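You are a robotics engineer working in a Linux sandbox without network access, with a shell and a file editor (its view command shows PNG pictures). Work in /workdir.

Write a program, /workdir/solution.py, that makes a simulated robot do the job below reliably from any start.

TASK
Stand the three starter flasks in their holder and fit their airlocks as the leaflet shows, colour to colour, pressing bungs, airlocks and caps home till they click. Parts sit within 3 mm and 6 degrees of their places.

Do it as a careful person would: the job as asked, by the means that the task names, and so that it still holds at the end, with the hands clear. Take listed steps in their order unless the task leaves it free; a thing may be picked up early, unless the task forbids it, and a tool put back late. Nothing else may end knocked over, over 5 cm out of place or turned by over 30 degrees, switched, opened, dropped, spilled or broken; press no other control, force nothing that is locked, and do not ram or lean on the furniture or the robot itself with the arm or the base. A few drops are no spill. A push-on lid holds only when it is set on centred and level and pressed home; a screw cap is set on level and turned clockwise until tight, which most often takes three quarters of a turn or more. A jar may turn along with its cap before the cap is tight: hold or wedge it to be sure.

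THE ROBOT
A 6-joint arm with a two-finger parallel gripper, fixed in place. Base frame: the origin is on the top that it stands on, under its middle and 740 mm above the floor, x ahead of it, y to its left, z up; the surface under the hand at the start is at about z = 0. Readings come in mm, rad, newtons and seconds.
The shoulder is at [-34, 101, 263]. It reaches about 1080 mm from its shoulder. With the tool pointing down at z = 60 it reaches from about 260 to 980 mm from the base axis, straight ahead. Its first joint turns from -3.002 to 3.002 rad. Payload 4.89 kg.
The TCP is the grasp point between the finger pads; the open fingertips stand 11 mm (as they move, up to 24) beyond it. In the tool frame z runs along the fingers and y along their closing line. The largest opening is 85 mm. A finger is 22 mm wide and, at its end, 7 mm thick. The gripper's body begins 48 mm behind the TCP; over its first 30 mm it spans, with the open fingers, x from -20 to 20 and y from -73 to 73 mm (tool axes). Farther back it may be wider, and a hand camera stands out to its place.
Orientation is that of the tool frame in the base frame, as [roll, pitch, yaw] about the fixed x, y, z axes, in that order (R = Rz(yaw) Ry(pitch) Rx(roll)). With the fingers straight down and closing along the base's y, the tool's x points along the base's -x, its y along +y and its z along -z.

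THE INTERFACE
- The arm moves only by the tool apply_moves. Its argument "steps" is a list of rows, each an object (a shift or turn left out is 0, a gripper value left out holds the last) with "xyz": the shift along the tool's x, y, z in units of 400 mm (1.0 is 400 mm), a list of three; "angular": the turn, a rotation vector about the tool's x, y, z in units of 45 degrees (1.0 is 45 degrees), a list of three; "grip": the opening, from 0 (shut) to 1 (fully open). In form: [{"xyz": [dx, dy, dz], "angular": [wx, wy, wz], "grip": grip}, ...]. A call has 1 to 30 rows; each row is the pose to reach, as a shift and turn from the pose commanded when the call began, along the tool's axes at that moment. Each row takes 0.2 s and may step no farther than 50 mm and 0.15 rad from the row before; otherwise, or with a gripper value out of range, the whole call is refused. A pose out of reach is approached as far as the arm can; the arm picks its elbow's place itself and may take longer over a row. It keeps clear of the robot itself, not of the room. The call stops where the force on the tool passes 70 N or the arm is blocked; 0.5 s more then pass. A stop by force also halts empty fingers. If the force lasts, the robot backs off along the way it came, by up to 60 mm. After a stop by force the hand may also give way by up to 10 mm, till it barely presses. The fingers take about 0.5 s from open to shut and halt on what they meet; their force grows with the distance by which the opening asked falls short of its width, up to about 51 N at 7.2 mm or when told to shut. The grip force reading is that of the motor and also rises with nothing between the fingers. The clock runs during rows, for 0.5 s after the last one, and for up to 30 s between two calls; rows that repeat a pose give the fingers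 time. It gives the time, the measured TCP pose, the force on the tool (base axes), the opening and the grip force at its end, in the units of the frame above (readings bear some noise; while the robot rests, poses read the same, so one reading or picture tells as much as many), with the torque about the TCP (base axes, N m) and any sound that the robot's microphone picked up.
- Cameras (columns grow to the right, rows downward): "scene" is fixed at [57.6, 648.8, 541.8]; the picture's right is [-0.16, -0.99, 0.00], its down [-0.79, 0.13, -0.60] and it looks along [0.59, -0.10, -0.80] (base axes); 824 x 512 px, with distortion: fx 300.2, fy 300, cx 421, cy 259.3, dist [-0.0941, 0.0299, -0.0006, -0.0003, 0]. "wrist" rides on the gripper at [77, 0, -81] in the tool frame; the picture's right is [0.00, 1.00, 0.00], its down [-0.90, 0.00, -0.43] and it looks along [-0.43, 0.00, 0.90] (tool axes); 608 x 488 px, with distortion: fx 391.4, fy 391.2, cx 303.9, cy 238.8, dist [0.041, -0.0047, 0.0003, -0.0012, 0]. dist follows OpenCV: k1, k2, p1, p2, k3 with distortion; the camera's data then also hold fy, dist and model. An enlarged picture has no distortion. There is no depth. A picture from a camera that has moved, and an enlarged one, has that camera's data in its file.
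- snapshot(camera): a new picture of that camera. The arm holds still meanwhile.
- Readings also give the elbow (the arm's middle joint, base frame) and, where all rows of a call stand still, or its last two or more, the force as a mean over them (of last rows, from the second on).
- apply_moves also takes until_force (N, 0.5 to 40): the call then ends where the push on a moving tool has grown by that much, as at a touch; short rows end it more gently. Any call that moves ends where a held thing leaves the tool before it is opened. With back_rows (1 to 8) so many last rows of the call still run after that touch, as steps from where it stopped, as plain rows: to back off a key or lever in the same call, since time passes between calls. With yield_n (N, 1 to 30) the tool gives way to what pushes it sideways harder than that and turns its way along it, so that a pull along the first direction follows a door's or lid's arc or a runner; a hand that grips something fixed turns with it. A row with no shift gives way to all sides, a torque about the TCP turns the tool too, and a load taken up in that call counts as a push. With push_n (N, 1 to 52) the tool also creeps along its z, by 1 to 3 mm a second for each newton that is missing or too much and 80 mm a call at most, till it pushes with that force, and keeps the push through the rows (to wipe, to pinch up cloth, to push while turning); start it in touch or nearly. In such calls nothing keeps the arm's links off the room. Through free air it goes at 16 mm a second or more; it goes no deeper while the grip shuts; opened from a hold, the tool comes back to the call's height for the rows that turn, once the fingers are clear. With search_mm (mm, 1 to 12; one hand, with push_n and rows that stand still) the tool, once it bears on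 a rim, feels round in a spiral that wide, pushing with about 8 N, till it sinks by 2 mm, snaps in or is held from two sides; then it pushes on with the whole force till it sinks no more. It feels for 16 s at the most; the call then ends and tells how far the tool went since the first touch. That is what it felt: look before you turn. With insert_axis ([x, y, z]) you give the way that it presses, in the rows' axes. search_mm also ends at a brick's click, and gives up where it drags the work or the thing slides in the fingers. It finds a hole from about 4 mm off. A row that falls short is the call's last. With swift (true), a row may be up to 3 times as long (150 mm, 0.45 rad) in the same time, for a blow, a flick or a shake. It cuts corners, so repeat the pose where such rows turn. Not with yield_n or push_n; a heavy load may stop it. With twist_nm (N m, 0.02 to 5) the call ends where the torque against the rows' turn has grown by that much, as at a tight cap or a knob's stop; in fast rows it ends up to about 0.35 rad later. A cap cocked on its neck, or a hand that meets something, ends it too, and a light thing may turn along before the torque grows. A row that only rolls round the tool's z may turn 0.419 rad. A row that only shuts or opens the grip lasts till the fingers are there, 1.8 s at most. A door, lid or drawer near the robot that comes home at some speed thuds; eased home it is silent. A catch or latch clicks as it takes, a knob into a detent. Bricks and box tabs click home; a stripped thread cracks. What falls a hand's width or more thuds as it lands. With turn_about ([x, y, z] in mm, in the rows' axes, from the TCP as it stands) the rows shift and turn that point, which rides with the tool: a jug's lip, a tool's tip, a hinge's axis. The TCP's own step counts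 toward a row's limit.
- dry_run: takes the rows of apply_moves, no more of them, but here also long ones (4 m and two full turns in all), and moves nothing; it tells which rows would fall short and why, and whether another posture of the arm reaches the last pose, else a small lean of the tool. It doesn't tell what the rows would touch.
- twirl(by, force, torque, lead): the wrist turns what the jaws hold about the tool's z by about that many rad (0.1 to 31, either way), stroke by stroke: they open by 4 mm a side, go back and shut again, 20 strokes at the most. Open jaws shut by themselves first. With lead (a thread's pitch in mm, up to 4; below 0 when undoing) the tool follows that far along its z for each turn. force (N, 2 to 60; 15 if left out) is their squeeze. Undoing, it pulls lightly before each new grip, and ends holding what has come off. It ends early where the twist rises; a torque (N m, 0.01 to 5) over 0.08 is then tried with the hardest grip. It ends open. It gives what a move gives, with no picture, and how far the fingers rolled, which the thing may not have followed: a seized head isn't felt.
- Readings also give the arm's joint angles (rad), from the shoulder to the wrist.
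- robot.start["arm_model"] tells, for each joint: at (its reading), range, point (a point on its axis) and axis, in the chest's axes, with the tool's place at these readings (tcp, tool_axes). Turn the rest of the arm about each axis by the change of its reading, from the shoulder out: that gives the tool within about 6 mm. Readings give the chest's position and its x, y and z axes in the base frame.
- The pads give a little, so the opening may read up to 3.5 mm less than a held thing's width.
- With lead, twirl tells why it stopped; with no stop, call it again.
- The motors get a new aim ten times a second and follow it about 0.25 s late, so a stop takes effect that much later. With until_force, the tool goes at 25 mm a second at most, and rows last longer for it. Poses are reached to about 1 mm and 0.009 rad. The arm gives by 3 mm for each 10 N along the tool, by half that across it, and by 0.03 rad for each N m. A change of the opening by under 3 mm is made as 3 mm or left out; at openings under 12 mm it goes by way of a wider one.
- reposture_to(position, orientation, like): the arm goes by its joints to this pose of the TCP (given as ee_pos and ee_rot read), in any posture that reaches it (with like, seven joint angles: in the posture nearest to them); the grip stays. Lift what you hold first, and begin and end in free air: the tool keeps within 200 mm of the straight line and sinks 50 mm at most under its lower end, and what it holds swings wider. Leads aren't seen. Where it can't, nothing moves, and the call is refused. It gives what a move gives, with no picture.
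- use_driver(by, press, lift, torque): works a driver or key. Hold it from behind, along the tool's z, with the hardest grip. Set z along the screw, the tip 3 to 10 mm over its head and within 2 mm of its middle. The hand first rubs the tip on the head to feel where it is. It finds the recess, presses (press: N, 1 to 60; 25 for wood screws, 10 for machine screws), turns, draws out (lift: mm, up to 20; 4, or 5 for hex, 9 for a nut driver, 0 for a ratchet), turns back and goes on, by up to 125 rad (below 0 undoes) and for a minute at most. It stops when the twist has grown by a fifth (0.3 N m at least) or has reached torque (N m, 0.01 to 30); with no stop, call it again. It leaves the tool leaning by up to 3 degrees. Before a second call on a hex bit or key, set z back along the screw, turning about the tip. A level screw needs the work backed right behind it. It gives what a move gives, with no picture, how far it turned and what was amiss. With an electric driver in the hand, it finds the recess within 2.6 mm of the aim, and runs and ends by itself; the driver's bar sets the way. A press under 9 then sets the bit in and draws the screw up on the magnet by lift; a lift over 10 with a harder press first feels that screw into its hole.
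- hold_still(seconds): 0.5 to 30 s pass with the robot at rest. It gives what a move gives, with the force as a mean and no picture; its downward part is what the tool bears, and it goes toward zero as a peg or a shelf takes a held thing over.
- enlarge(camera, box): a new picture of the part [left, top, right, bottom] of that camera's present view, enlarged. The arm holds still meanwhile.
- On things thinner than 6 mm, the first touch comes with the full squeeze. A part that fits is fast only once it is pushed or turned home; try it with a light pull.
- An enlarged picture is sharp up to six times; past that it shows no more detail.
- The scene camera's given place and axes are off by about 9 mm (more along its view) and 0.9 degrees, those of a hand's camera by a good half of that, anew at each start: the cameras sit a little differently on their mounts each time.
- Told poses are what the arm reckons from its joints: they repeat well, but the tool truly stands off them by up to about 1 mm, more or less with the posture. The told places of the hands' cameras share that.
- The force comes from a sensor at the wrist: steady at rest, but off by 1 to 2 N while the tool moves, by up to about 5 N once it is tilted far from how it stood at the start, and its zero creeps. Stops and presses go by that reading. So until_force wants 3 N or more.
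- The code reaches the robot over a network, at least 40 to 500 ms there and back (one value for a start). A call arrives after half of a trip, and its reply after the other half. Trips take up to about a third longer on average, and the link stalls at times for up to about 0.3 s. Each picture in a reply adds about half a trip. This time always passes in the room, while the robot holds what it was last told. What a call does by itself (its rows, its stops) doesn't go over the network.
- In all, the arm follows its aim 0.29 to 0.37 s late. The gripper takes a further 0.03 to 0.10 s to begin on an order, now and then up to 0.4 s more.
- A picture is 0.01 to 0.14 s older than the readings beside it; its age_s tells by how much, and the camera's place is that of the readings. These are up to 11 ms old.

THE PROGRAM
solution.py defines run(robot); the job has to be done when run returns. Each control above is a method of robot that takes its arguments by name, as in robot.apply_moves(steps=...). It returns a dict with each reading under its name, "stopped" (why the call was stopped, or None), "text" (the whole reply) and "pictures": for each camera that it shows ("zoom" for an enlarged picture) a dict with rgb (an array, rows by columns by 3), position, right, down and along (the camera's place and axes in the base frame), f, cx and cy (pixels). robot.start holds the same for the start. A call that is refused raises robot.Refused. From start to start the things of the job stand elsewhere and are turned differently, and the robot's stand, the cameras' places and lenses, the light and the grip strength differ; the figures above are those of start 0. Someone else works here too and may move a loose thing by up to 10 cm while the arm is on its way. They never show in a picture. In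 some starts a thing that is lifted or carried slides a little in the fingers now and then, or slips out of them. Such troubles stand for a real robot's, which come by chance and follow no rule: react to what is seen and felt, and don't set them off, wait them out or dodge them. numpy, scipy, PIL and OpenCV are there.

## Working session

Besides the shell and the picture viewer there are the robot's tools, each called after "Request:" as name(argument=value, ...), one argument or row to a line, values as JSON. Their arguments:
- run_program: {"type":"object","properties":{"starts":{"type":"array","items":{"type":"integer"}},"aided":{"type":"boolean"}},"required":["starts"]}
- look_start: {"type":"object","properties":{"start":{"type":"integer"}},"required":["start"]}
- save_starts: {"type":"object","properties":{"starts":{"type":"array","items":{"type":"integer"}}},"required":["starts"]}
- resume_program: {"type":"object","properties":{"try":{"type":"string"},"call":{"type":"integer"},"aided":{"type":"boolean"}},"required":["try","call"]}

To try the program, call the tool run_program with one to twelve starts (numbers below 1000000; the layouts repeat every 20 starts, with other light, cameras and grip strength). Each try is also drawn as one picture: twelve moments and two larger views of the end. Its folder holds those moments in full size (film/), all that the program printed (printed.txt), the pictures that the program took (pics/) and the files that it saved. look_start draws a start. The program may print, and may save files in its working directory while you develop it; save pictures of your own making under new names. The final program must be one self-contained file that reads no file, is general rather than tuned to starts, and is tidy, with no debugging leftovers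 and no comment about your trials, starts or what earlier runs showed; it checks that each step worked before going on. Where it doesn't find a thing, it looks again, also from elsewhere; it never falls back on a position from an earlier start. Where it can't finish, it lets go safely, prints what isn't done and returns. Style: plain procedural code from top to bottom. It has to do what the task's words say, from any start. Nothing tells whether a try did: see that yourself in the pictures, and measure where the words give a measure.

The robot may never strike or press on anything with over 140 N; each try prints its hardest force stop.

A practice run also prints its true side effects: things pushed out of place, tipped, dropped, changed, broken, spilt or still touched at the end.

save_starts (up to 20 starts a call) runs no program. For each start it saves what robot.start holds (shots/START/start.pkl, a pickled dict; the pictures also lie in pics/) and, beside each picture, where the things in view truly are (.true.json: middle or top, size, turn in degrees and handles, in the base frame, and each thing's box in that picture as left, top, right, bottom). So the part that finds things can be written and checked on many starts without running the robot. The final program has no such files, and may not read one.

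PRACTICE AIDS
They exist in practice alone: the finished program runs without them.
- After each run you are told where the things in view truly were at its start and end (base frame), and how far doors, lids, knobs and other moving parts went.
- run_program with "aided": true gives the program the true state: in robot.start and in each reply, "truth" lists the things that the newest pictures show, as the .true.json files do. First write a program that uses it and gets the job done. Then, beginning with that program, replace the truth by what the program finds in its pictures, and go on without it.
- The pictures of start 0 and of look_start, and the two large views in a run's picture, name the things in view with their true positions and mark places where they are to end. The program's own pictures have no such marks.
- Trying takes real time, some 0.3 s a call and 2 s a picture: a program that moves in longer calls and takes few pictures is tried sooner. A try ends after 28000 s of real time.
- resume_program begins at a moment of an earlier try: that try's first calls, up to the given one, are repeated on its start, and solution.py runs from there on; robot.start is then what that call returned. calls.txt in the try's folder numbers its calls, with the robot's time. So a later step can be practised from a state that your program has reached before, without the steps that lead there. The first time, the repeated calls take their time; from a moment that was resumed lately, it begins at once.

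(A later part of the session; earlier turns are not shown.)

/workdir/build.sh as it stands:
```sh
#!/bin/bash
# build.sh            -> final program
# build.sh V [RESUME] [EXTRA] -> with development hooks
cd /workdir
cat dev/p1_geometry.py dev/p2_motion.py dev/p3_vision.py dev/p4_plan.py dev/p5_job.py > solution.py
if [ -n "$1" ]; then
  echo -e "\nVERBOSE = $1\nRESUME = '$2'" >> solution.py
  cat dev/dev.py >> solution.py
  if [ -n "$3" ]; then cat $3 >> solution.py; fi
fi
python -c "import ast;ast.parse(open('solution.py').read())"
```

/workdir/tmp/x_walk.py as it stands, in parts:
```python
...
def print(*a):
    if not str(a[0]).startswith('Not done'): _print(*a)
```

```bash
cd /workdir && sed -n 140,308p dev/p1_geometry.py; cat dev/p2_motion.py
```

```text
def circle(radius, height, count):
    a = np.arange(count) * 2 * np.pi / count
    return np.stack([radius * np.cos(a), radius * np.sin(a), np.full(count, float(height))], 1)


def pocket_x(colour):
    return (COLOURS.index(colour) - 1) * PITCH


def box_distance(points, low, high):
    d = np.maximum(np.asarray(low) - points, points - np.asarray(high))
    return np.linalg.norm(np.maximum(d, 0), axis=-1) + np.minimum(d.max(-1), 0)


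def distance_to(thing, points):
    """About how far the points lie outside a thing."""
    p = to_local(thing, points)
    if thing["kind"] == "holder":
        block = box_distance(p, (-163, -69, -20), (163, 55, HOLDER_TOP))
        brackets = box_distance(p, (-185, -20, -20), (185, 20, 12))
        across = np.hypot(p[..., 0] - PITCH * np.clip(np.round(p[..., 0] / PITCH), -1, 1), p[..., 1])
        return np.maximum(np.minimum(block, brackets), np.minimum(41 - across, p[..., 2] - POCKET_FLOOR))
    if thing["kind"] == "stand":
        return box_distance(p, STAND_SIZE * (-0.5, -0.5, -1), STAND_SIZE * (0.5, 0.5, 1))
    if thing["kind"] == "leaflet":
        block = box_distance(p, (-LEAFLET_WIDTH / 2 - 4, -6, -20), (LEAFLET_WIDTH / 2 + 4, 200, 270))
        return np.maximum(block, p[..., 2] * np.sin(LEAFLET_LEAN) - p[..., 1] * np.cos(LEAFLET_LEAN) - 6)
    heights, radii = OUTLINE[thing["kind"]]
    out = np.hypot(p[..., 0], p[..., 1]) - np.interp(p[..., 2], heights, radii)
    beyond = np.maximum(-p[..., 2], p[..., 2] - heights[-1])
    return np.hypot(np.maximum(out, 0), np.maximum(beyond, 0)) + np.minimum(np.maximum(out, beyond), 0)


def is_on_bench(place, rolled):
    """Whether a part can be at a place: over the table, farther along its front if it has rolled, and not in the
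    robot's foot, the gear or the leaflet's pictures."""
    bench = to_local(S.holder, place)
    more = np.array([130.0 * (rolled and bench[1] < 0), 0])
    return (np.all(bench[:2] > WORK_AREA[0] - more) and np.all(bench[:2] < WORK_AREA[1] + more)
            and np.linalg.norm(place[:2]) > 135 and all(box_distance(bench, *box) > 0 for box in BENCH_GEAR)
            and all(distance_to(thing, place) > -10 for thing in S.fixtures if thing["kind"] == "leaflet"))


def skin(thing):
    """Points on a part's surface, in its own axes."""
    heights, radii = OUTLINE[thing["kind"]]
    levels = np.union1d(heights, np.arange(0, heights[-1], 24))
    return np.vstack([circle(np.interp(h, heights, radii), h, 12) for h in levels])


# ---------------------------------------------------------------- the arm

SHOULDER = np.array([60.0, 0.0, 263.0])
UPPER_ARM, FOREARM, SIDE_OFFSET, WRIST_OFFSET, TOOL_LENGTH = 425.0, 392.0, 134.0, 100.0, 242.0
PLATE = ((-135, -215, 67), (152, 132, 102))  # overhangs the robot's foot
JOINT_LOW = np.array([-2.9, -1.6, 0.16, -1.1, 0.35, -2.98])
JOINT_HIGH = np.array([2.9, 1.9, 2.73, 4.7, 2.79, 2.98])
# Balls that cover the links: (along the upper arm, along the forearm, sideways, along the wrist, radius).
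ARM_BALLS = np.array(
    [(x, 0, 138, 0, 56) for x in range(85, 426, 68)]
    + [(425, 0, n, 0, 58) for n in (50, 95)]
    + [(425, x, 7, 0, 46) for x in range(0, 393, 49)]
    + [(425, x, 10, 0, 66) for x in range(147, 393, 35)]
    + [(425, 392, 50, 0, 45), (425, 392, 95, 0, 44)]
    + [(425, 392, 134, u, 45) for u in (-20, 20, 60, 100)], float)


def arm_axes(q):
    """For rows of joint angles: the directions of the links, the TCP and the tool's axes."""
    base, shoulder, elbow, pitch, swing, roll = (q[:, i:i + 1] for i in range(6))
    ahead = np.hstack([np.cos(base), np.sin(base), 0 * base])
    side = np.cross(UP, ahead)
    upper = np.sin(shoulder) * ahead + np.cos(shoulder) * UP
    fore = np.sin(shoulder + elbow) * ahead + np.cos(shoulder + elbow) * UP
    wrist = np.cos(shoulder + elbow - pitch) * ahead - np.sin(shoulder + elbow - pitch) * UP
    z = np.cos(swing) * side + np.sin(swing) * np.cross(side, wrist)
    x = -wrist * np.cos(roll) - np.cross(z, wrist) * np.sin(roll)
    p = SHOULDER + UPPER_ARM * upper + FOREARM * fore + SIDE_OFFSET * side + WRIST_OFFSET * wrist + TOOL_LENGTH * z
    return np.stack([upper, fore, side, wrist], 1), p, np.stack([x, np.cross(z, x), z], -1)


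def joints_for(p, R):
    """Joint angles for rows of tool poses, with the elbow up; NaN where a pose is out of reach."""
    x, z = R[..., 0], R[..., 2]
    w = p - TOOL_LENGTH * z - SHOULDER
    with np.errstate(invalid="ignore"):
        base = np.arctan2(w[..., 1], w[..., 0]) - np.arcsin(SIDE_OFFSET / np.hypot(w[..., 0], w[..., 1]))
        ahead = np.stack([np.cos(base), np.sin(base), 0 * base], -1)
        dip = np.arctan2(-np.sum(z * ahead, -1), -z[..., 2])
        wrist = np.cos(dip)[..., None] * ahead - np.sin(dip)[..., None] * UP
        out, up = np.sum((w - WRIST_OFFSET * wrist) * ahead, -1), (w - WRIST_OFFSET * wrist)[..., 2]
        elbow = np.arccos((out ** 2 + up ** 2 - UPPER_ARM ** 2 - FOREARM ** 2) / (2 * UPPER_ARM * FOREARM))
        shoulder = np.arctan2(out, up) - np.arctan2(FOREARM * np.sin(elbow), UPPER_ARM + FOREARM * np.cos(elbow))
        swing = np.arccos(np.sum(z * np.cross(UP, ahead), -1))
    roll = np.arctan2(np.sum(np.cross(x, wrist) * z, -1), -np.sum(wrist * x, -1))
    q = np.stack([base, shoulder, elbow, shoulder + elbow - dip, swing, roll], -1)
    centre = (JOINT_LOW + JOINT_HIGH) / 2
    return (q - centre + np.pi) % (2 * np.pi) - np.pi + centre


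def in_range(q):
    return np.all((q >= JOINT_LOW) & (q <= JOINT_HIGH), -1)


def elbow_room(q):
    """For rows of joint angles: how much nearer to the wall the elbow, which stands out sideways, may come.

    The arm is mounted so that it can always turn while its upper arm stands upright."""
    housing = to_local(S.holder, SHOULDER + (UPPER_ARM, 0, 188, 0) @ arm_axes(q)[0])
    return max(WALL - S.doubt - 66, to_local(S.holder, SHOULDER)[1] + 189) - housing[:, 1]


def fingertip(opening):
    """How far the fingertips stand beyond the TCP."""
    return np.interp(opening, (0, 20, 30, 41, 60, 85), (23.7, 24, 23.3, 22.2, 18.6, 11))


def hand_balls(opening):
    """Balls that cover the hand, as (x, y, z, radius) in the tool's axes; the 24 of the fingers come first."""
    y, z = opening / 2, fingertip(opening)
    fingers = [(x * (11 - r), side * (y + r), z - back, r) for side in (-1, 1) for x in (-1, 0, 1)
               for back, r in ((3, 3.2), (9, 5.6), (19, 6.8), (31, 7))]
    links = [(x, side * (y + out), z - back, r) for side in (-1, 1) for x in (-7, 7)
             for out, back, r in ((11, 42, 11), (19, 54, 13))]
    knuckles = [(x, side * 44, depth, 19) for side in (-1, 1) for x in (-4, 4) for depth in (-62, -92)]
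    body = [(0, 0, -72, 26), (0, 0, -105, 41), (0, 0, -140, 43), (0, 0, -175, 44), (0, 0, -215, 44), (0, 0, -262, 45),
            (82, 0, -92, 28), (50, 0, -110, 24), (-36, 0, -88, 22), (-36, 0, -104, 22)]
    return np.array(fingers + links + knuckles + body, float)


def clearance(q, opening, held=None, touching=()):
    """For rows of joint angles: how far the fingers and their load stay from all that they aren't meant to be
    touching, and how far the rest of the arm stays from everything."""
    links, p, R = arm_axes(q)
    hand = hand_balls(opening)
    fine = 24
    if held is not None:
        points = to_world(held, skin(held))
        hand = np.vstack([np.c_[points, np.zeros(len(points))], hand])
        fine += len(points)
    hand_points = p[:, None] + hand[:, :3] @ R.transpose(0, 2, 1)
    arm_points = SHOULDER + ARM_BALLS[:, :4] @ links
    points = np.concatenate([hand_points, arm_points], 1)
    radii = np.r_[hand[:, 3], ARM_BALLS[:, 4]]

    # Gaps count several times over where the hand has to come close: to the table, and to what it handles.
    bench = to_local(S.holder, points)
    d = points[..., 2] - radii
    d[:, :fine] = 4 * d[:, :fine] + 2
    d = np.minimum(d, WALL - S.doubt - bench[..., 1] - radii)
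    for low, high in S.keep_out:
        d = np.minimum(d, box_distance(bench, low, high) - radii)
    foot = np.maximum(np.hypot(points[..., 0], points[..., 1]) - 155, points[..., 2] - 70)
    mast = np.hypot(points[..., 0] + 90, points[..., 1] + 170) - 35
    d = np.minimum(d, np.minimum.reduce([foot, box_distance(points, *PLATE), mast]) - radii)
    for thing in known_things():
        if thing is not S.held:
            handled = any(thing is other for other in touching)
            near = points[..., 2] - radii < (330 if thing["kind"] == "leaflet" else thing["o"][2] + 200)
            near[:, :fine] &= not handled
            gaps = distance_to(thing, points[near]) - radii[np.nonzero(near)[1]]
            d[near] = np.minimum(d[near], gaps * (3 if handled and thing["kind"] in CONES else 1))

    own = np.r_[:fine:5, fine:len(hand)]
    gaps = np.linalg.norm(hand_points[:, own, None] - arm_points[:, None, :16], axis=-1)
    gaps = (gaps - hand[own, 3, None] - ARM_BALLS[:16, 4]).min((1, 2))
    pedestal = (np.hypot(hand_points[..., 0] - SHOULDER[0], hand_points[..., 1]) - 75 - hand[:, 3]).min(1)
    return d[:, :fine].min(1), np.minimum.reduce([d[:, fine:].min(1), gaps - 6, pedestal])


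# ---------------------------------------------------------------- moving

ROW_MM, ROW_RAD = 47.0, 0.14
JOINT_LEVER = np.array([800.0, 700.0, 520.0, 330.0, 330.0, 260.0])
TRAVEL_MARGIN = 18.0


def set_pose(p, R):
    S.p, S.R = p, R
    if S.held is not None:
        S.held["o"], S.held["R"] = p + R @ S.grasp["o"], R @ S.grasp["R"]


def note(reply):
    """Keep a reply's readings."""
    S.reply = reply
    set_pose(np.array(reply["ee_pos"], float), Rotation.from_euler("xyz", reply["ee_rot"]).as_matrix())
    S.force = np.array(reply["wrist_force"], float)
    S.width, S.joints = reply["grip_width"], np.delete(reply["joint angles"], 2)
    S.clicked = S.clicked or any(sound in str(reply.get("heard")) for sound in ("snap", "click"))


def send(poses, **options):
    """Take the tool through the poses; False if it was stopped or fell short."""
    for first in range(0, len(poses), 30):
        batch = poses[first:first + 30]
        rows = [{"xyz": (S.aim_R.T @ (p - S.aim_p) / 400).tolist(),
                 "angular": (turn_vector(S.aim_R.T @ R) / (np.pi / 4)).tolist(),
                 "grip": S.opening / 85} for p, R in batch]
        try:
            note(S.robot.apply_moves(steps=rows, **options))
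        except S.robot.Refused as refusal:
            raise Trouble(f"a move was refused ({refusal})")
        S.aim_p, S.aim_R = batch[-1]
        if S.reply["stopped"] or "out of reach" in S.reply["text"]:
            S.aim_p, S.aim_R = S.p, S.R
            return False
    return True


def straight(p0, R0, p1, R1, step):
    """Poses along a straight line, without its first."""
    twist = turn_vector(R1 @ R0.T)
    count = int(max(1, np.ceil(np.linalg.norm(p1 - p0) / step), np.ceil(np.linalg.norm(twist) / ROW_RAD)))
    return [(p0 + s * (p1 - p0), turn(s * twist) @ R0) for s in np.arange(1, count + 1) / count]


def slide(p, R=None, step=25.0, **options):
    """Take the tool's aim straight to a pose."""
    return send(straight(S.aim_p, S.aim_R, p, S.aim_R if R is None else R, step), **options)


def steer(p, R, **options):
    """Take the tool itself straight to a pose, allowing for how far it now stands off its aim."""
    return slide(p + S.aim_p - S.p, R @ S.R.T @ S.aim_R, **options)


def set_opening(opening):
    S.opening = float(np.clip(opening, 0, 85))
    send([(S.aim_p, S.aim_R)])


def carries_flask():
    return S.held is not None and S.held["kind"] == "flask" and is_upright(S.grasp["origin"])


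def travel_slack(q):
    """For rows of joint angles, by how much the needs of free travel are exceeded: to keep clear of things, to pass
    over the loose ones wherever they may have been moved, to keep a held flask upright and the elbow off the wall."""
    fingers, rest = clearance(q, max(S.width, S.opening), S.grasp)
    _, p, R = arm_axes(q)
    points = hand_balls(S.width)[:, :3] if S.held is None else to_world(S.grasp, skin(S.grasp))
    flasks_about = S.held is None and any(part["kind"] == "flask" and part["state"] != "fitted" for part in S.parts)
    height = p[:, 2] + (R[:, 2] @ points.T).min(1) - (145 if flasks_about else 50)
    upright = 0 * height
    if carries_flask():
        upright = 200 * (0.2 - angle_between(R @ axis_of(S.grasp), UP))
    return np.stack([np.minimum(fingers, rest + 4) - TRAVEL_MARGIN, height, upright, elbow_room(q)], 1)


def way_stations(ends, spread, count):
    """Postures to travel by: above and inside both ends and upright along the wall, or else scattered between them."""
    if count:
        share = S.random.uniform(-0.1, 1.1, (count, 1))
        q = ends[0] + share * (ends[1] - ends[0]) + spread * S.random.normal(size=(count, 6))
        _, p, R = arm_axes(np.clip(q, JOINT_LOW, JOINT_HIGH))
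        p[:, 2] = S.random.uniform(min(arm_axes(ends)[1][:, 2]), 480, count)
        if carries_flask():
            R = np.array([align(r @ axis_of(S.grasp), UP) @ r for r in R])
    else:
        _, p, R = arm_axes(ends)
        moves = [(up, inward) for up in (0, 35, 80, 140, 220) for inward in (0, 110, 240) if up or inward]
        p = np.vstack([p + up * UP - inward * unit((p - SHOULDER) * (1, 1, 0)) for up, inward in moves])
        upright = ends + ends[:, 1:2] * (0, -1, 1, 0, 0, 0)
        upright[:, 0] = yaw_of(S.holder)
        _, along_wall, axes = arm_axes(upright)
        p, R = np.vstack([p, along_wall]), np.vstack([R] * len(moves) + [axes])
    q = joints_for(p, R)
    q = q[in_range(q)]
    return q[np.all(travel_slack(q) >= np.minimum(travel_slack(ends).min(0), 0), 1)] if len(q) else q


def find_route(start, goal):
    """Postures that lead clear of everything from start to goal, or None."""
    nodes = ends = np.array([start, goal])
    at_ends = travel_slack(ends) - (1, 3, 3, 1)
    checked = {}

    def is_free(a, b):
        q = np.linspace(nodes[a], nodes[b], int(np.linalg.norm((nodes[a] - nodes[b]) * JOINT_LEVER) / 20) + 3)
        from_ends = np.linalg.norm((q[:, None] - ends) * JOINT_LEVER, axis=-1)
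        needed = (at_ends + from_ends[..., None] * (0.08, 0.3, 0.1, 0.01)).min(1)
        return np.all(travel_slack(q) >= np.minimum(needed, 0))

    for spread, count in ((0, 0), (0.25, 60), (0.5, 120), (0.9, 200)):
        nodes = np.vstack([nodes, way_stations(ends, spread, count)])
        cost = np.linalg.norm((nodes[:, None] - nodes) * JOINT_LEVER, axis=-1) + 60
        for (a, b), free in checked.items():
            if not free:
                cost[a, b] = cost[b, a] = 0
        for _ in range(150):
            before = dijkstra(cost, indices=0, return_predecessors=True)[1]
            if before[1] < 0:
                break
            path = [1]
            while path[0] != 0:
                path.insert(0, before[path[0]])
            for a, b in zip(path, path[1:]):
                if (a, b) not in checked:
                    checked[a, b] = is_free(a, b)
                if not checked[a, b]:
                    cost[a, b] = cost[b, a] = 0
                    break
            else:
                return nodes[path]
    return None


def take_working_posture():
    """Swing an arm that stands in another posture, as with its wrist turned over, off the wall and bring it round there."""
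    ahead, away = arm_axes(S.joints[None])[1][0] - SHOULDER, to_world(S.holder, (0, -150, 0)) - SHOULDER
    swing = np.arctan2(np.cross(ahead, away)[2], ahead[:2] @ away[:2])
    _, points, axes = arm_axes(S.joints + np.linspace(0, swing, int(abs(swing) / 0.05) + 2)[:, None] * (1, 0, 0, 0, 0, 0))
    send(list(zip(points, axes)))
    q = np.array([np.arctan2(away[1], away[0]) - 0.27, 0, np.pi / 2, np.pi / 2, np.pi / 2, 0])
    _, (p,), (R,) = arm_axes(q[None])
    try:
        note(S.robot.reposture_to(position=p.tolist(), orientation=Rotation.from_matrix(R).as_euler("xyz").tolist(),
                                  like=np.insert(q, 2, 0).tolist()))
    except S.robot.Refused as refusal:
        raise Trouble(f"the arm could not take its working posture ({refusal})")
    S.aim_p, S.aim_R = S.p, S.R


def travel(p, R):
    """Take the tool to a pose in free air, round whatever is in the way."""
    if abs(S.joints - joints_for(S.p, S.R)).max() > 1:
        take_working_posture()
    route = find_route(joints_for(S.aim_p, S.aim_R), joints_for(p, R))
    if route is None:
        raise Trouble("no free way for the arm")
    poses = []
    for a, b in zip(route, route[1:]):
        _, points, axes = arm_axes(np.linspace(a, b, 41))
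        shifts = np.linalg.norm(np.diff(points, axis=0), axis=1) / ROW_MM
        turns = np.linalg.norm(turn_vector(axes[1:] @ axes[:-1].transpose(0, 2, 1)), axis=1) / ROW_RAD
        effort = np.r_[0, np.cumsum(np.maximum(shifts, turns) + 1e-6)]
        shares = np.interp(np.linspace(0, effort[-1], int(effort[-1] * 1.02) + 2)[1:], effort, np.linspace(0, 1, 41))
        _, points, axes = arm_axes(a + shares[:, None] * (b - a))
        poses += list(zip(points, axes)) + [(points[-1], axes[-1])]
    if not send(poses[:-1]):
        raise Trouble(f"the arm was stopped on its way ({S.reply['stopped'] or 'out of reach'})")
    if np.linalg.norm(S.p - S.aim_p) > 5 or np.linalg.norm(turn_vector(S.R @ S.aim_R.T)) > 0.03:
        S.aim_p, S.aim_R = S.p, S.R


def viewpoint(target, distance, away_from=(), along=None):
    """A tool pose that shows the target to the hand's camera: not from the given directions, and from steeply above
    or else as nearly along a line as can be."""
    tilts, bearings, rolls = np.meshgrid(np.radians([4, 14, 24, 34, 44, 54]), np.arange(12) * np.pi / 6,
                                         np.arange(12) * np.pi / 6)
    tilts, bearings, rolls = tilts.ravel(), bearings.ravel(), rolls.ravel()
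    outward = np.stack([np.sin(tilts) * np.cos(bearings), np.sin(tilts) * np.sin(bearings), np.cos(tilts)], 1)
    right = unit(np.cross(outward, np.stack([np.cos(rolls), np.sin(rolls), 0 * rolls], 1)))
    R = np.stack([right, np.cross(-outward, right), -outward], -1) @ turn([-0.1, 0, 0]) @ S.camera_axes
    p = target + distance * outward - R @ S.camera_place
    q = joints_for(p, R)
    cost = np.linalg.norm((q - joints_for(S.aim_p, S.aim_R)) * JOINT_LEVER, axis=1) + 900 * tilts
    if along is not None:
        cost += 3000 * np.arccos(np.minimum(abs(outward @ along), 1))
    for direction in away_from:
        cost += 3000 * np.maximum(0.55 - angle_between(outward, direction), 0)
    possible = in_range(q) & (elbow_room(q) > 8)
    order = [i for i in np.argsort(cost) if possible[i]]
    for i in order[:300]:
        sight = target + np.arange(70, distance, 15)[:, None] * outward[i]
        blocked = any(distance_to(thing, sight).min() < 12 < distance_to(thing, target)
                      for thing in known_things() if thing is not S.held)
        if not blocked and np.all(travel_slack(q[i:i + 1]) >= (8, 0, 0, 0)):
            return p[i], R[i]
    raise Trouble("no place to look from")
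```

```bash
cd /workdir && sed -n 1,290p dev/p3_vision.py
```

```text
# ---------------------------------------------------------------- pictures

# How a face looks. The first four are told by their colour; "glass" may look like anything.
LOOKS = ("red", "yellow", "blue", "grey", "bare", "glass", "hidden")
GREY, BARE, GLASS, HIDDEN = range(3, 7)
TABLE_CHROMA = np.array([0.27, 0.30])
MOUNT_DOUBT = np.array([5, 5, 9, 0.012, 0.012, 0.012])  # how far the hand's camera may sit off its told pose


def prepare(raw, on_hand):
    """A picture without distortion, with its camera's data."""
    lens = np.array([[raw["f"], 0, raw["cx"]], [0, raw.get("fy", raw["f"]), raw["cy"]], [0, 0, 1]], float)
    size = raw["rgb"].shape[1::-1]
    u, v = cv2.initUndistortRectifyMap(lens, np.array(raw.get("dist", [0] * 5), float), None, lens, size, cv2.CV_32F)
    left, _, right = np.linalg.svd(np.array([raw["right"], raw["down"], raw["along"]], float))
    axes, place = left @ right, np.array(raw["position"], float)
    tool = axes.T @ S.camera_axes
    return {"rgb": cv2.remap(raw["rgb"].astype(np.float32), u, v, cv2.INTER_CUBIC, None, cv2.BORDER_REPLICATE),
            "outside": (u < 1) | (v < 1) | (u > size[0] - 2) | (v > size[1] - 2),
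            "f": lens.diagonal()[:2], "centre": lens[:2, 2], "place": place, "axes": axes,
            "hand": (place - tool @ S.camera_place, tool, S.width) if on_hand else None}


def chroma(pic):
    rgb = np.log(np.maximum(cv2.GaussianBlur(pic["rgb"], (0, 0), 0.7), 0) + 4)
    return rgb[..., :2] - rgb[..., 1:]


def classify(pic, cast):
    """Add, for each look, a map from 0 to 1 of where the picture shows it."""
    u, v = np.moveaxis(chroma(pic) - cast, -1, 0)
    light = cv2.GaussianBlur(pic["rgb"].max(-1), (0, 0), 0.7)
    lit = (light - 28) / 16
    margins = [np.minimum.reduce([(u - v - 0.3) / 0.2, (u - 0.35) / 0.2, lit]),
               np.minimum.reduce([(v - u - 0.3) / 0.2, (0.33 + 0.06 * v - u) / 0.08, lit]),
               np.minimum.reduce([(-u - v - 0.33) / 0.14, lit]),
               np.minimum.reduce([(0.35 - u - v) / 0.14, (0.11 + u + v) / 0.1, (0.2 - abs(u - v)) / 0.1, (light - 55) / 25])]
    pic["maps"] = np.stack([np.clip(m + 0.5, 0, 1) for m in margins], -1).astype(np.float32)
    pic["light"] = light
    return pic


def take_picture():
    """A new picture from the hand; its camera's pose also tells the tool's pose more finely than the readings."""
    pic = prepare(S.robot.snapshot(camera="wrist")["pictures"]["wrist"], True)
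    set_pose(*pic["hand"][:2])
    return classify(pic, S.cast)


def camera(pic):
    """The place of a picture's camera, and its right, down and along as rows."""
    if pic["hand"] is None:
        return pic["place"], pic["axes"]
    return pic["place"] + S.mount[:3] @ pic["axes"], turn(S.mount[3:]).T @ pic["axes"]


def pixels(pic, seen):
    """Where points that are given in the camera's axes show in the picture."""
    return pic["centre"] + pic["f"] * seen[..., :2] / np.maximum(seen[..., 2:], 8)


def project(pic, points):
    place, axes = camera(pic)
    return pixels(pic, (points - place) @ axes.T)


def at_height(pic, pixel, z):
    """The point at height z that shows at a pixel."""
    place, axes = camera(pic)
    ray = np.r_[(pixel - pic["centre"]) / pic["f"], 1] @ axes
    return place + ray * (z - place[2]) / min(ray[2], -1e-3)


def sample(image, points, outside=0):
    points = points.astype(np.float32)
    return cv2.remap(image, points[..., 0], points[..., 1], cv2.INTER_LINEAR, None, cv2.BORDER_CONSTANT, outside)


def corners(low, high):
    return np.array([(x, y, z) for x in (low[0], high[0]) for y in (low[1], high[1]) for z in (low[2], high[2])], float)


def faces_of(thing):
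    """The convex pieces of a thing as (points in its own axes, look)."""
    key = thing["kind"], thing["colour"]
    if key not in S.faces:
        if thing["kind"] == "holder":
            faces = [(circle(29.4, POCKET_FLOOR + 0.2, 48) + (pocket_x(c), 0, 0), c) for c in COLOURS]
            faces += [(corners((-36, -67, HOLDER_TOP), (36, -49, HOLDER_TOP)) + (pocket_x(c), 0, 0), c) for c in COLOURS]
            faces += [(corners((164, -17, 0), (188, 17, 8)) * (side, 1, 1), "glass") for side in (-1, 1)]
        elif thing["kind"] == "stand":
            faces = [(corners(STAND_SIZE * (-0.5, -0.5, 0), STAND_SIZE * (0.5, 0.5, 1)), "bare")]
        elif thing["kind"] == "leaflet":
            sheet = corners((-LEAFLET_WIDTH / 2, 0, 0), (LEAFLET_WIDTH / 2, 0, LEAFLET_LENGTH))
            faces = [(sheet @ turn([-LEAFLET_LEAN, 0, 0]).T, "grey")]
        else:
            faces = [(np.vstack([circle(r0, h0, 40), circle(r1, h1, 40)]), thing["colour"] if look == "colour" else look)
                     for h0, r0, h1, r1, look in CONES[thing["kind"]]]
        S.faces[key] = [(points, LOOKS.index(look)) for points, look in faces]
    return S.faces[key]


def fill(image, outline, value):
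    cv2.fillConvexPoly(image, np.round(np.clip(outline, -2e4, 2e4) * 16).astype(np.int32), value, cv2.LINE_8, 4)


def hull_order(points):
    return cv2.convexHull(points.astype(np.float32), returnPoints=False)[:, 0]


def hand_mask(pic):
    """Where a picture shows nothing, or the robot's own fingers."""
    mask = pic["outside"].astype(np.uint8)
    if pic["hand"] is not None:
        p, R, width = pic["hand"]
        y, z, slack = width / 2, fingertip(width), S.mount_slack
        pad = np.vstack([corners((-11 - slack, y - slack, z - 39), (11 + slack, y + 7 + slack, z + slack / 2)),
                         corners((-8 - slack, y, z - 39), (8 + slack, y + 14 + slack, z - 10))])
        link = np.vstack([corners((-12 - slack, y + 4, z - 42), (12 + slack, y + 15 + slack, z - 34)),
                          corners((-15 - slack, y + 10, z - 58), (15 + slack, y + 30 + slack, z - 46)),
                          corners((-19 - slack, y / 2 + 4, -56), (19 + slack, y / 2 + 20, -50))])
        for piece in (pad, link):
            for side in (-1, 1):
                outline = project(pic, p + (piece * (1, side, 1)) @ R.T)
                fill(mask, outline[hull_order(outline)], 1)
    return mask > 0


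def outlines(pic, things):
    """The things' faces in a picture, farthest first, as (thing, look, outline in pixels, outline in space)."""
    place, axes = camera(pic)
    size = np.array(pic["outside"].shape[::-1])
    found = []
    for thing in things:
        squash = min(S.width / 39, 1) if thing is S.held and thing["kind"] == "bung" else 1
        for points, look in faces_of(thing):
            points = to_world(thing, points * (1, squash, 1))
            seen = (points - place) @ axes.T
            flat = pixels(pic, seen)
            if seen[:, 2].max() > 20 and np.all(flat.max(0) > 0) and np.all(flat.min(0) < size):
                order = hull_order(flat)
                depth = np.linalg.norm(points.mean(0) - place) + 1e4 * (thing["kind"] not in CONES)
                found.append((depth, thing, look, flat[order], points[order]))
    return [face[1:] for face in sorted(found, key=lambda face: -face[0])]


def draw(pic, things):
    """The picture as it is expected: the number of the face at each pixel, the faces, and each number's look."""
    faces = outlines(pic, things)
    numbers = np.zeros(pic["outside"].shape, np.uint8)
    for number, (_, _, outline, _) in enumerate(faces, 1):
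        fill(numbers, outline, number)
    numbers[hand_mask(pic)] = len(faces) + 1
    return numbers, faces, np.array([BARE] + [face[1] for face in faces] + [HIDDEN])


# ---------------------------------------------------------------- measuring by edges

def find_edges(pic, drawing, things, reach):
    """Points on the things' expected edges, the edges' normals, and how far out along these they really show."""
    numbers, faces, looks = drawing
    ours = np.array([False] + [any(face[0] is thing for thing in things) for face in faces] + [False])

    def number_at(points):
        return cv2.remap(numbers, points[None].astype(np.float32), None, cv2.INTER_NEAREST, None,
                         cv2.BORDER_CONSTANT, len(faces) + 1)[0]

    found = []
    for number in np.flatnonzero(ours):
        _, look, outline, points = faces[number - 1]
        sides = np.roll(outline, -1, 0) - outline
        ends = np.cumsum(np.linalg.norm(sides, axis=1))
        if ends[-1] < 8:
            continue
        steps = np.arange(0.5, ends[-1], max(2.5, ends[-1] / 150))
        side = np.searchsorted(ends, steps)
        share = (ends[side] - steps) / np.linalg.norm(sides[side], axis=1)
        points = share[:, None] * points[side] + (1 - share[:, None]) * np.roll(points, -1, 0)[side]
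        flat, normal = project(pic, points), unit(sides[side] @ [[0, -1], [1, 0]])
        beyond = number_at(flat + 2.2 * normal)
        keep = number_at(flat - 0.8 * normal) == number
        keep &= (looks[beyond] != look) | ((look == GREY) & ~ours[beyond])
        keep &= (look < BARE) | (ours[beyond] & (looks[beyond] < BARE))
        for distance in (2.2, 3 + reach, -3 - reach):
            keep &= looks[number_at(flat + distance * normal)] != HIDDEN
        found.append((points[keep], normal[keep], np.full(keep.sum(), look), looks[beyond][keep]))
    if sum(len(face[0]) for face in found) < 6:
        return np.zeros((0, 3)), np.zeros((0, 2)), np.zeros(0)
    points, normal, inner, outer = (np.concatenate(column) for column in zip(*found))

    sign = (inner[:, None] == np.arange(4)).astype(float) - (outer[:, None] == np.arange(4))
    return locate_edges(pic, pic["maps"], sign, (inner == GREY) & (outer >= GREY), points, normal, reach)


def finger_edges(pic, reach):
    """The same for the far sides and the ends of the finger pads."""
    p, R, width = pic["hand"]
    y, z = width / 2, fingertip(width)
    points, normals = [], []
    for side in (-1, 1):
        middle = project(pic, p + R @ (0, side * y, z - 15))
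        for a, b in (((-11, side * y, z - 30), (-11, side * y, z - 7)), ((-5, side * y, z), (5, side * y, z))):
            points.append(p + np.linspace(a, b, 10) @ R.T)
            first, last = project(pic, points[-1][[0, -1]])
            normal = unit((last - first) @ [[0, -1], [1, 0]])
            normals += [normal * np.sign(normal @ (first - middle))] * 10
    dark = np.clip(3 - 4 * pic["light"] / np.median(pic["light"]), 0, 1)
    return locate_edges(pic, dark, np.ones((40, 1)), np.zeros(40, bool), np.vstack(points), np.array(normals), reach)


def locate_edges(pic, maps, sign, pale, points, normal, reach):
    """Search along each normal for the step down in a signed sum of maps; at pale points any contrast counts too."""
    flat = project(pic, points)
    along = np.arange(-reach - 3, reach + 3.1, 0.5)

    def steps_in(image):
        profile = sample(image, flat[:, None] + along[:, None] * normal[:, None])
        total = np.cumsum(profile.reshape(len(flat), len(along), -1), 1)
        return (2 * total[:, 6:-6] - total[:, :-12] - total[:, 12:]) / 6

    step = np.sum(steps_in(maps) * sign[:, None], -1)
    contrast = np.linalg.norm(steps_in(pic["rgb"]), axis=-1) / (sample(pic["light"], flat[None]).T + 20)
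    step[pale] = 0.2 * step[pale] + 0.9 * (contrast / (contrast + 0.12))[pale]
    best = np.argmax(step * (1 - 0.3 * (along[6:-6] / reach) ** 2), 1)
    offset = along[6:-6][best] + 0.25

    # The edge lies where the colour is half way between those on its two sides.
    rgb = sample(pic["rgb"], flat[:, None] + (offset[:, None] + np.arange(-3, 3.1, 0.5))[..., None] * normal[:, None])
    inside, outside = rgb[:, :3].mean(1, keepdims=True), rgb[:, -3:].mean(1, keepdims=True)
    mix = np.sum((rgb - outside) * (inside - outside), -1) / (np.sum((inside - outside) ** 2, -1) + 1)
    fine = 0.5 * np.clip(mix[:, 2:-2], -0.2, 1.2).sum(1) - 2.25
    keep = step[np.arange(len(best)), best] > 0.35
    return points[keep], normal[keep], (offset + np.clip(fine, -1.5, 1.5))[keep]


def freedom(things, pivot, frame, shifts, turns):
    """Things that move as one: by about these shifts along a frame's axes, and these turns about them at a pivot."""
    return {"things": things, "pivot": np.array(pivot, float), "frame": frame,
            "spread": np.r_[np.broadcast_to(shifts, 3), np.broadcast_to(turns, 3)] + 1e-6}


def adjust(pics, groups, reaches=(10, 5, 3, 2), calibrate=False):
    """Move the groups, and the camera on its mount if asked, till their edges fit; gives each one's fitting points.

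    The fingers' edges help with the camera only once it is nearly right, since they are so close to it."""
    spread = np.concatenate([group["spread"] for group in groups] + [calibrate * MOUNT_DOUBT + 1e-6])
    moved = np.r_[np.zeros(6 * len(groups)), calibrate * S.mount]
    others = [thing for thing in known_things() if not any(thing is t for g in groups for t in g["things"])]
    fitting = np.zeros(len(groups), int)
    for reach in reaches:
        rows, offsets, weights, owners = [], [], [], []
        for pic in pics:
            place, axes = camera(pic)
            drawing = draw(pic, others + [thing for group in groups for thing in group["things"]])
            edges = [find_edges(pic, drawing, group["things"], reach) for group in groups]
            if calibrate and reach < 7:
                edges.append(finger_edges(pic, 2 * reach))
            for i, (points, normal, offset) in enumerate(edges):
                seen = (points - place) @ axes.T
                normal = normal * pic["f"] / seen[:, 2:]
                slope = np.c_[normal, -np.sum(normal * seen[:, :2], 1) / seen[:, 2]]
                row = np.zeros((len(points), len(spread)))
                if i < len(groups):
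                    lever, frame = points - groups[i]["pivot"], groups[i]["frame"]
                    row[:, 6 * i:6 * i + 6] = np.c_[slope @ axes @ frame, np.cross(lever, slope @ axes) @ frame]
                row[:, -6:] = -np.c_[slope, np.cross(seen, slope)]
                rows.append(row * spread)
                offsets.append(offset)
                weights.append(np.full(len(points), 4 / (1 + len(points) / 40)))
                owners.append(np.full(len(points), i))
        rows, offsets, weights, owners = (np.concatenate(column) for column in (rows, offsets, weights, owners))
        misfit = 0 * offsets
        for tolerance in np.geomspace(reach, max(0.7, reach / 5), 6):
            weighted = rows.T * weights / (1 + (misfit / tolerance) ** 2) ** 2
            step = np.linalg.solve(weighted @ rows + np.eye(len(spread)), weighted @ offsets - moved / spread)
            misfit = offsets - rows @ step
        step *= spread
        moved += step
        for i, group in enumerate(groups):
            shift, twist = group["frame"] @ step[6 * i:6 * i + 3], turn(group["frame"] @ step[6 * i + 3:6 * i + 6])
            for thing in group["things"]:
                thing["o"] = group["pivot"] + shift + twist @ (thing["o"] - group["pivot"])
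                thing["R"] = twist @ thing["R"]
            group["pivot"] = group["pivot"] + shift
            fitting[i] = np.sum(abs(misfit[owners == i]) < 1.2)
        if calibrate:
            S.mount = moved[-6:].copy()
    return fitting
```

```bash
cd /workdir && sed -n 290,550p dev/p3_vision.py
```

```text
    return fitting


def find_circles(pic, pose, circles, contrast):
    """How well and how far off a pose's axis these circles fit best: (radius, height, 1 for an edge or -1 for none)."""
    shifts = grid_of((-5.4, -5.4), (5.5, 5.5), 0, 0.2).reshape(-1, 1, 3)
    rgb, fits = cv2.GaussianBlur(pic["rgb"], (0, 0), 1.2), 0
    for radius, height, sign in circles:
        inside, outside = (sample(rgb, project(pic, to_world(pose, shifts + circle(radius + step, height, 72))))
                           for step in (-0.35, 0.35))
        fits = fits + sign * np.tanh(np.linalg.norm(inside - outside, axis=-1) / contrast).mean(1)
    return fits.max(), pose["R"] @ shifts[fits.argmax(), 0]


# ---------------------------------------------------------------- finding things

def top_view(pics, images, grid):
    """The mean of the pictures' images at the points of a grid in space; 0 where none of them sees."""
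    total, count = 0, 0
    for pic, image in zip(pics, images):
        flat = project(pic, grid)
        seen = 1 - sample(hand_mask(pic).astype(np.float32), flat, 1)[..., None]
        total, count = total + seen * sample(image, flat).reshape(*grid.shape[:2], -1), count + seen
    return (total / np.maximum(count, 1)).astype(np.float32)


def best_match(view, grid, pattern, radius, yaws):
    """The place and turn at which a pattern fits all layers of a top view best, and how well."""
    cell = np.linalg.norm(grid[1, 0] - grid[0, 0])
    x, y = np.mgrid[-int(radius / cell):int(radius / cell) + 1, -int(radius / cell):int(radius / cell) + 1] * cell
    best = (-np.inf,)
    for yaw in yaws:
        weights = pattern(x * np.cos(yaw) + y * np.sin(yaw), y * np.cos(yaw) - x * np.sin(yaw))
        fits = [cv2.filter2D(view[..., i], -1, w.astype(np.float32), borderType=cv2.BORDER_CONSTANT)
                for i, w in enumerate(weights)]
        fit = np.prod(np.maximum(fits, 0.02), 0) ** (1 / len(fits))
        if fit.max() > best[0]:
            best = fit.max(), grid[np.unravel_index(fit.argmax(), fit.shape)] * (1, 1, 0), yaw
    return best


def share(region):
    return region / max(region.sum(), 1)


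def holder_pattern(x, y):
    weights = []
    for colour in COLOURS:
        radius, along = np.hypot(x - pocket_x(colour), y), abs(x - pocket_x(colour))
        label = (along < 36) & (abs(y + 58) < 9)
        around = ((radius > 35) & (radius < 44)) | ((along < 50) & (abs(y + 79) < 6)) | ((abs(along - 50) < 7) & (abs(y + 58) < 9))
        weights.append((share(radius < 29) + share(label) - 2 * share(around)) / 2)
    return weights


def grid_of(low, high, z, cell):
    x, y = np.mgrid[low[0]:high[0]:cell, low[1]:high[1]:cell]
    return np.stack([x, y, 0 * x + z], -1)


def find_holder(pics, low=(-500, -1100), high=(1150, 1100), cell=6.0):
    grid = grid_of(low, high, 13, cell)
    tints = [np.clip(chroma(pic) @ [[1, -1.6, -0.9], [-1, 1, -0.9]] + (0, 0.1, 0), 0, 1) for pic in pics]
    view = top_view(pics, [tint.astype(np.float32) for tint in tints], grid)
    fit, place, yaw = best_match(view, grid, holder_pattern, 180, np.radians(np.arange(0, 360, 3)))
    return fit, new_thing("holder", None, place, turn(yaw * UP))


def stand_pattern(x, y):
    holes = [np.hypot(x - place, y) for place in (-66, 0, 66)]
    body, around = (abs(x) < 90) & (abs(y) < 26), (abs(x) < 105) & (abs(y) < 41)
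    return [share((r > 8) & (r < 14)) - share(r < 4.5) for r in holes] + [2 * share(body) - 2 * share(around & ~body)]


def leaflet_pattern(x, y):
    sheet = (abs(x) < LEAFLET_WIDTH / 2) & (y > 0) & (y < 45)
    before = (abs(x) < LEAFLET_WIDTH / 2) & (y < 0) & (y > -25)
    beside = (abs(abs(x) - LEAFLET_WIDTH / 2 - 20) < 20) & (y > 0) & (y < 45)
    return [share(sheet) - 0.7 * share(before) - 0.3 * share(beside)]


def find_fixtures(pics):
    """Find the leaflet and the airlock stand, which the hand has to keep clear of."""
    wood = [np.clip(np.log((pic["light"] + 1) / cv2.blur(pic["light"] + 1, (99, 99))), -0.7, 0.3)
            * (1 - pic["maps"].max(-1)) for pic in pics]
    searches = [("leaflet", 3, 5.0, [pic["maps"][..., GREY] for pic in pics], leaflet_pattern, 260, range(-30, 31, 2)),
                ("stand", STAND_SIZE[2], 2.5, [np.dstack([light] * 4) for light in wood], stand_pattern, 115, range(-90, 90, 3))]
    S.fixtures = []
    for kind, z, cell, images, pattern, radius, turns in searches:
        grid = to_world(S.holder, grid_of(*WORK_AREA, z, cell))
        fit, place, angle = best_match(top_view(pics, images, grid), grid, pattern, radius, np.radians(turns))
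        if fit > 0.2:
            S.fixtures.append(new_thing(kind, None, place, turn((yaw_of(S.holder) + angle) * UP)))
            if kind == "leaflet":
                adjust(pics, [on_table(S.fixtures[-1])], (14, 8, 4))


def on_table(thing, shift=12):
    return freedom([thing], thing["o"], np.eye(3), (shift, shift, 0), (0, 0, 0.1 * (thing["kind"] not in CONES)))


def at_rest(thing):
    """The ways in which a loose part may stand off its present pose."""
    axis = axis_of(thing)
    if abs(axis[2]) > 0.95 and (thing["kind"] == "airlock" or thing["kind"] == "flask" and thing["o"][2] > 3):
        return freedom([thing], middle_of(thing), np.eye(3), (12, 12, 3), (0.08, 0.08, 0))
    if abs(axis[2]) > 0.95:
        return on_table(thing)
    along = unit(axis * (1, 1, 0))
    tipped = thing["kind"] == "airlock" and not thing.get("flat")
    return freedom([thing], middle_of(thing), np.stack([along, np.cross(UP, along), UP], 1),
                   (12, 12, 6 * tipped), (0, 0.25 * tipped, 0.25))


def backdrop(pic, thing):
    """For each look: where a picture speaks for or against a thing, where else it shows the look, and what is open."""
    numbers, faces, looks = draw(pic, [other for other in known_things() if other is not thing])
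    covering = np.array([False] + [face[0]["kind"] in CONES for face in faces] + [True])[numbers]
    layers = {}
    for look in {look for _, look in faces_of(thing) if look < BARE}:
        taken = cv2.dilate((covering | (looks[numbers] == look) | (looks[numbers] == GLASS)).astype(np.uint8),
                           np.ones((3, 3))) > 0
        shown = pic["maps"][..., look]
        lettering = cv2.dilate(pic["maps"][..., GREY], np.ones((2, 2))) if thing["kind"] == "flask" else 0
        against = np.where(covering, 0, np.maximum(1 - shown - lettering, 0))
        against = against * (0.55 if thing["kind"] == "bell" else 1)  # its shaded side takes on the table's colour
        layers[look] = np.dstack([np.where(taken, 0, shown), against]).astype(np.float32)
    return layers


def match(pic, layers, thing, search):
    """How like a thing the picture is at the best shift within a search range, how much of it shows, and that shift."""
    faces = outlines(pic, [thing])
    if not faces:
        return 0, 0, np.zeros(2)
    every = np.vstack([face[2] for face in faces])
    low, high = np.floor(every.min(0)) - 10, np.ceil(every.max(0)) + 10
    if max(high - low) > 700:
        return 0, 0, np.zeros(2)
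    expected = np.full((high - low).astype(int)[::-1], BARE, np.uint8)
    for _, look, outline, _ in faces:
        fill(expected, outline - low, look)
    move = np.array([[1, 0, search - low[0]], [0, 1, search - low[1]]], float)
    fits, amounts = [], []
    for look, layer in layers.items():
        region = (expected == look).astype(np.uint8)
        rim = (cv2.dilate(region, np.ones((9, 9))) > cv2.dilate(region, np.ones((3, 3)))) & (expected != GLASS)
        patch = cv2.warpAffine(layer, move, tuple((high - low).astype(int) + 2 * search), flags=cv2.INTER_NEAREST)
        pro, contra, stray = (cv2.matchTemplate(patch[..., i], share(part).astype(np.float32), cv2.TM_CCORR)
                              for i, part in ((0, region), (1, region), (0, rim)))
        amounts.append(pro + contra)
        fits.append((pro - contra) / np.maximum(pro + contra, 0.4) - stray)
    fit = np.mean(fits, 0)
    at = np.unravel_index(fit.argmax(), fit.shape)
    return fit[at], np.mean(amounts, 0)[at], np.array(at[::-1]) - search


def hole_mismatch(pic, thing):
    """1 where a bung's top shows no hole or a cap's top shows one, else 0."""
    top = length_of(thing)
    if thing["kind"] not in ("bung", "cap") or angle_between(camera(pic)[0] - thing["o"], axis_of(thing)) > 0.9:
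        return 0
    inner, outer = (sample(pic["light"], project(pic, to_world(thing, circle(r, top - 1, 12)))[None]) for r in (2.5, 12))
    return float((np.percentile(inner, 30) < 0.72 * np.median(outer)) != (thing["kind"] == "bung"))


def tell_ends(pic, part):
    """A bell or a cap looks much the same either way round, but its hollow end is unevenly dark inside the rim."""
    toward = unit(camera(pic)[0] - middle_of(part)) @ axis_of(part)
    if part["kind"] in ("bell", "cap") and abs(toward) > 0.6:
        radii = OUTLINE[part["kind"]][1][0] - np.arange(0, 10.1, 0.5)
        rings = project(pic, to_world(part, [circle(r, length_of(part) * (toward > 0), 24) for r in radii]))
        light, hidden = sample(pic["light"], rings) + 1, sample(hand_mask(pic).astype(np.float32), rings, 1)
        darkest, lightest = np.percentile(light[8:], (10, 90))
        rim = light[3 * (part["kind"] == "cap"):7].max(0)
        evenness = max(np.median(light[7:16].min(0) / rim), darkest / lightest + 0.06)
        if hidden.mean() < 0.1 and (evenness < 0.86 if toward > 0 else evenness > 0.89):
            part.update(turned_round(part))


def likeness(pics, thing, backdrops=None):
    """How like a thing at its pose the pictures are, from -1 to 1, and how many full views of it they amount to."""
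    total, amount = 0, 0
    for pic, layers in zip(pics, backdrops or [backdrop(pic, thing) for pic in pics]):
        fit, shown, _ = match(pic, layers, thing, 2)
        total, amount = total + shown * (fit - 0.5 * hole_mismatch(pic, thing)), amount + shown
    return total / max(amount, 0.3), amount


def colour_shown(pic, part):
    """How much of what should be in sight of a part shows its colours, from 0 to 1; 1 if next to nothing is in sight."""
    numbers, faces, looks = draw(pic, known_things())
    own = np.array([False] + [face[0] is part and face[1] < BARE for face in faces] + [False])[numbers]
    own = cv2.erode(own.astype(np.uint8), np.ones((3, 3))) > 0
    return pic["maps"][own, looks[numbers[own]]].mean() if own.sum() > 150 else 1.0


def resting_poses(kind, place, fallen):
    """The ways in which a part may rest near a place: (its axis, the height of its lower end's middle)."""
    grounds = [0, POCKET_FLOOR + 2, HOLDER_TOP] if distance_to(S.holder, place * (1, 1, 0)) < 25 else [0]
    lying = [(lying_axis(kind, level(yaw)), LYING[kind][1]) for yaw in np.arange(24) * np.pi / 12]
    if kind == "airlock":
        poses = lying + [(-UP, 94)] * fallen
        if any(thing["kind"] == "stand" and distance_to(thing, place) < 25 for thing in S.fixtures):
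            poses.append((UP, 8))
    else:
        poses = [(UP, 0)] + (lying + [(-UP, 32)] * (kind == "bung")) * fallen
    return [(axis, z + ground) for axis, z in poses for ground in (grounds if fallen or kind in ("flask", "airlock") else [0])]


def find_part(pics, thing, near=None, fallen=False):
    """Look for a part in the pictures, everywhere or near a place; True if it was found, and then it has its pose."""
    kind = thing["kind"]
    mark = {"flask": 69, "bung": 24, "airlock": 42, "bell": 24, "cap": 8}[kind]  # the height of its coloured middle
    look = GREY if kind == "bell" else LOOKS.index(thing["colour"])
    backdrops = [backdrop(pic, thing) for pic in pics]
    guesses = []
    for pic, layers in zip(pics, backdrops):
        blobs = cv2.morphologyEx((layers[look][..., 0] > 0.5).astype(np.uint8), cv2.MORPH_OPEN, np.ones((2, 2)))
        _, _, stats, centres = cv2.connectedComponentsWithStats(cv2.dilate(blobs, np.ones((3, 3))))
        for (_, _, width, height, area), centre in zip(stats[1:], centres[1:]):
            place = at_height(pic, centre, mark if kind == "flask" else 20)
            scale = pic["f"][0] / np.linalg.norm(place - camera(pic)[0])
            if not 120 < area / scale ** 2 < 15000 or not is_on_bench(place, fallen):
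                continue
            if near is not None and np.linalg.norm((place - near)[:2]) > 190:
                continue
            found = []
            for axis, z in resting_poses(kind, place, fallen):
                guess = dict(thing, R=align(UP, axis), flat=False)
                guess["o"] = at_height(pic, centre, z + mark * axis[2]) - mark * axis
                search = int(max(width, height) / 2 + (20 if kind == "flask" else 4) * scale)
                fit, _, shift = match(pic, layers, guess, min(search, 90))
                guess["o"] = at_height(pic, centre + shift, z + mark * axis[2]) - mark * axis
                found.append((fit - 0.5 * hole_mismatch(pic, guess), guess))
            guesses += [(fit, guess) for fit, guess in sorted(found, key=lambda g: -g[0])[:3]
                        if fit > 0.05 and is_on_bench(middle_of(guess), fallen)]
    guesses = [guess for _, guess in sorted(guesses, key=lambda g: -g[0])[:24]]
    guesses.sort(key=lambda guess: -weigh(*likeness(pics, guess, backdrops)))
    best, before = (0.25, None), dict(thing)
    for guess in guesses[:3]:
        thing.update(guess)
        adjust(pics, [at_rest(thing)], (8, 4, 2))
        best = max(best, (weigh(*likeness(pics, thing, backdrops)), dict(thing)), key=lambda b: b[0])
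    thing.update(best[1] or before)
    if best[1] is not None:
        thing["state"] = "loose"
        level_out(pics, thing)
    return best[1] is not None


def weigh(fit, amount):
    return fit * amount / (amount + 0.3)


def level_out(pics, thing):
    """An airlock that all but lies flat on the table does lie flat."""
    if thing["kind"] == "airlock" and abs(axis_of(thing)[2]) < 0.1 and on_axis(thing, 64)[2] < 19.5:
        middle, axis = on_axis(thing, 64), unit(axis_of(thing) * (1, 1, 0))
        thing.update(o=np.r_[middle[:2], 17] - 64 * axis, R=align(UP, axis), flat=True)
        adjust(pics, [at_rest(thing)], (3, 2))
```

```bash
cd /workdir && ./build.sh && cp solution.py tmp/final_108.py && cp -r dev tmp/dev_backup_11 && wc -l solution.py && python - <<'E'
import ast,re
s=open('solution.py').read()
t=ast.parse(s)
names=[n.name for n in t.body if isinstance(n,ast.FunctionDef)]
for n in t.body:
    if isinstance(n,ast.Assign):
        for tg in n.targets:
            names+= [x.id for x in ast.walk(tg) if isinstance(x,ast.Name)]
print('unused',[n for n in names if len(re.findall(r'\b'+n+r'\b',s))<2])
print('longest line',max(len(l) for l in s.split('\n')))
print([w for w in ('open(','truth','pickle','VERBOSE','TODO') if w in s])
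E
```

```text
1931 solution.py
unused ['run']
longest line 133
[]
```

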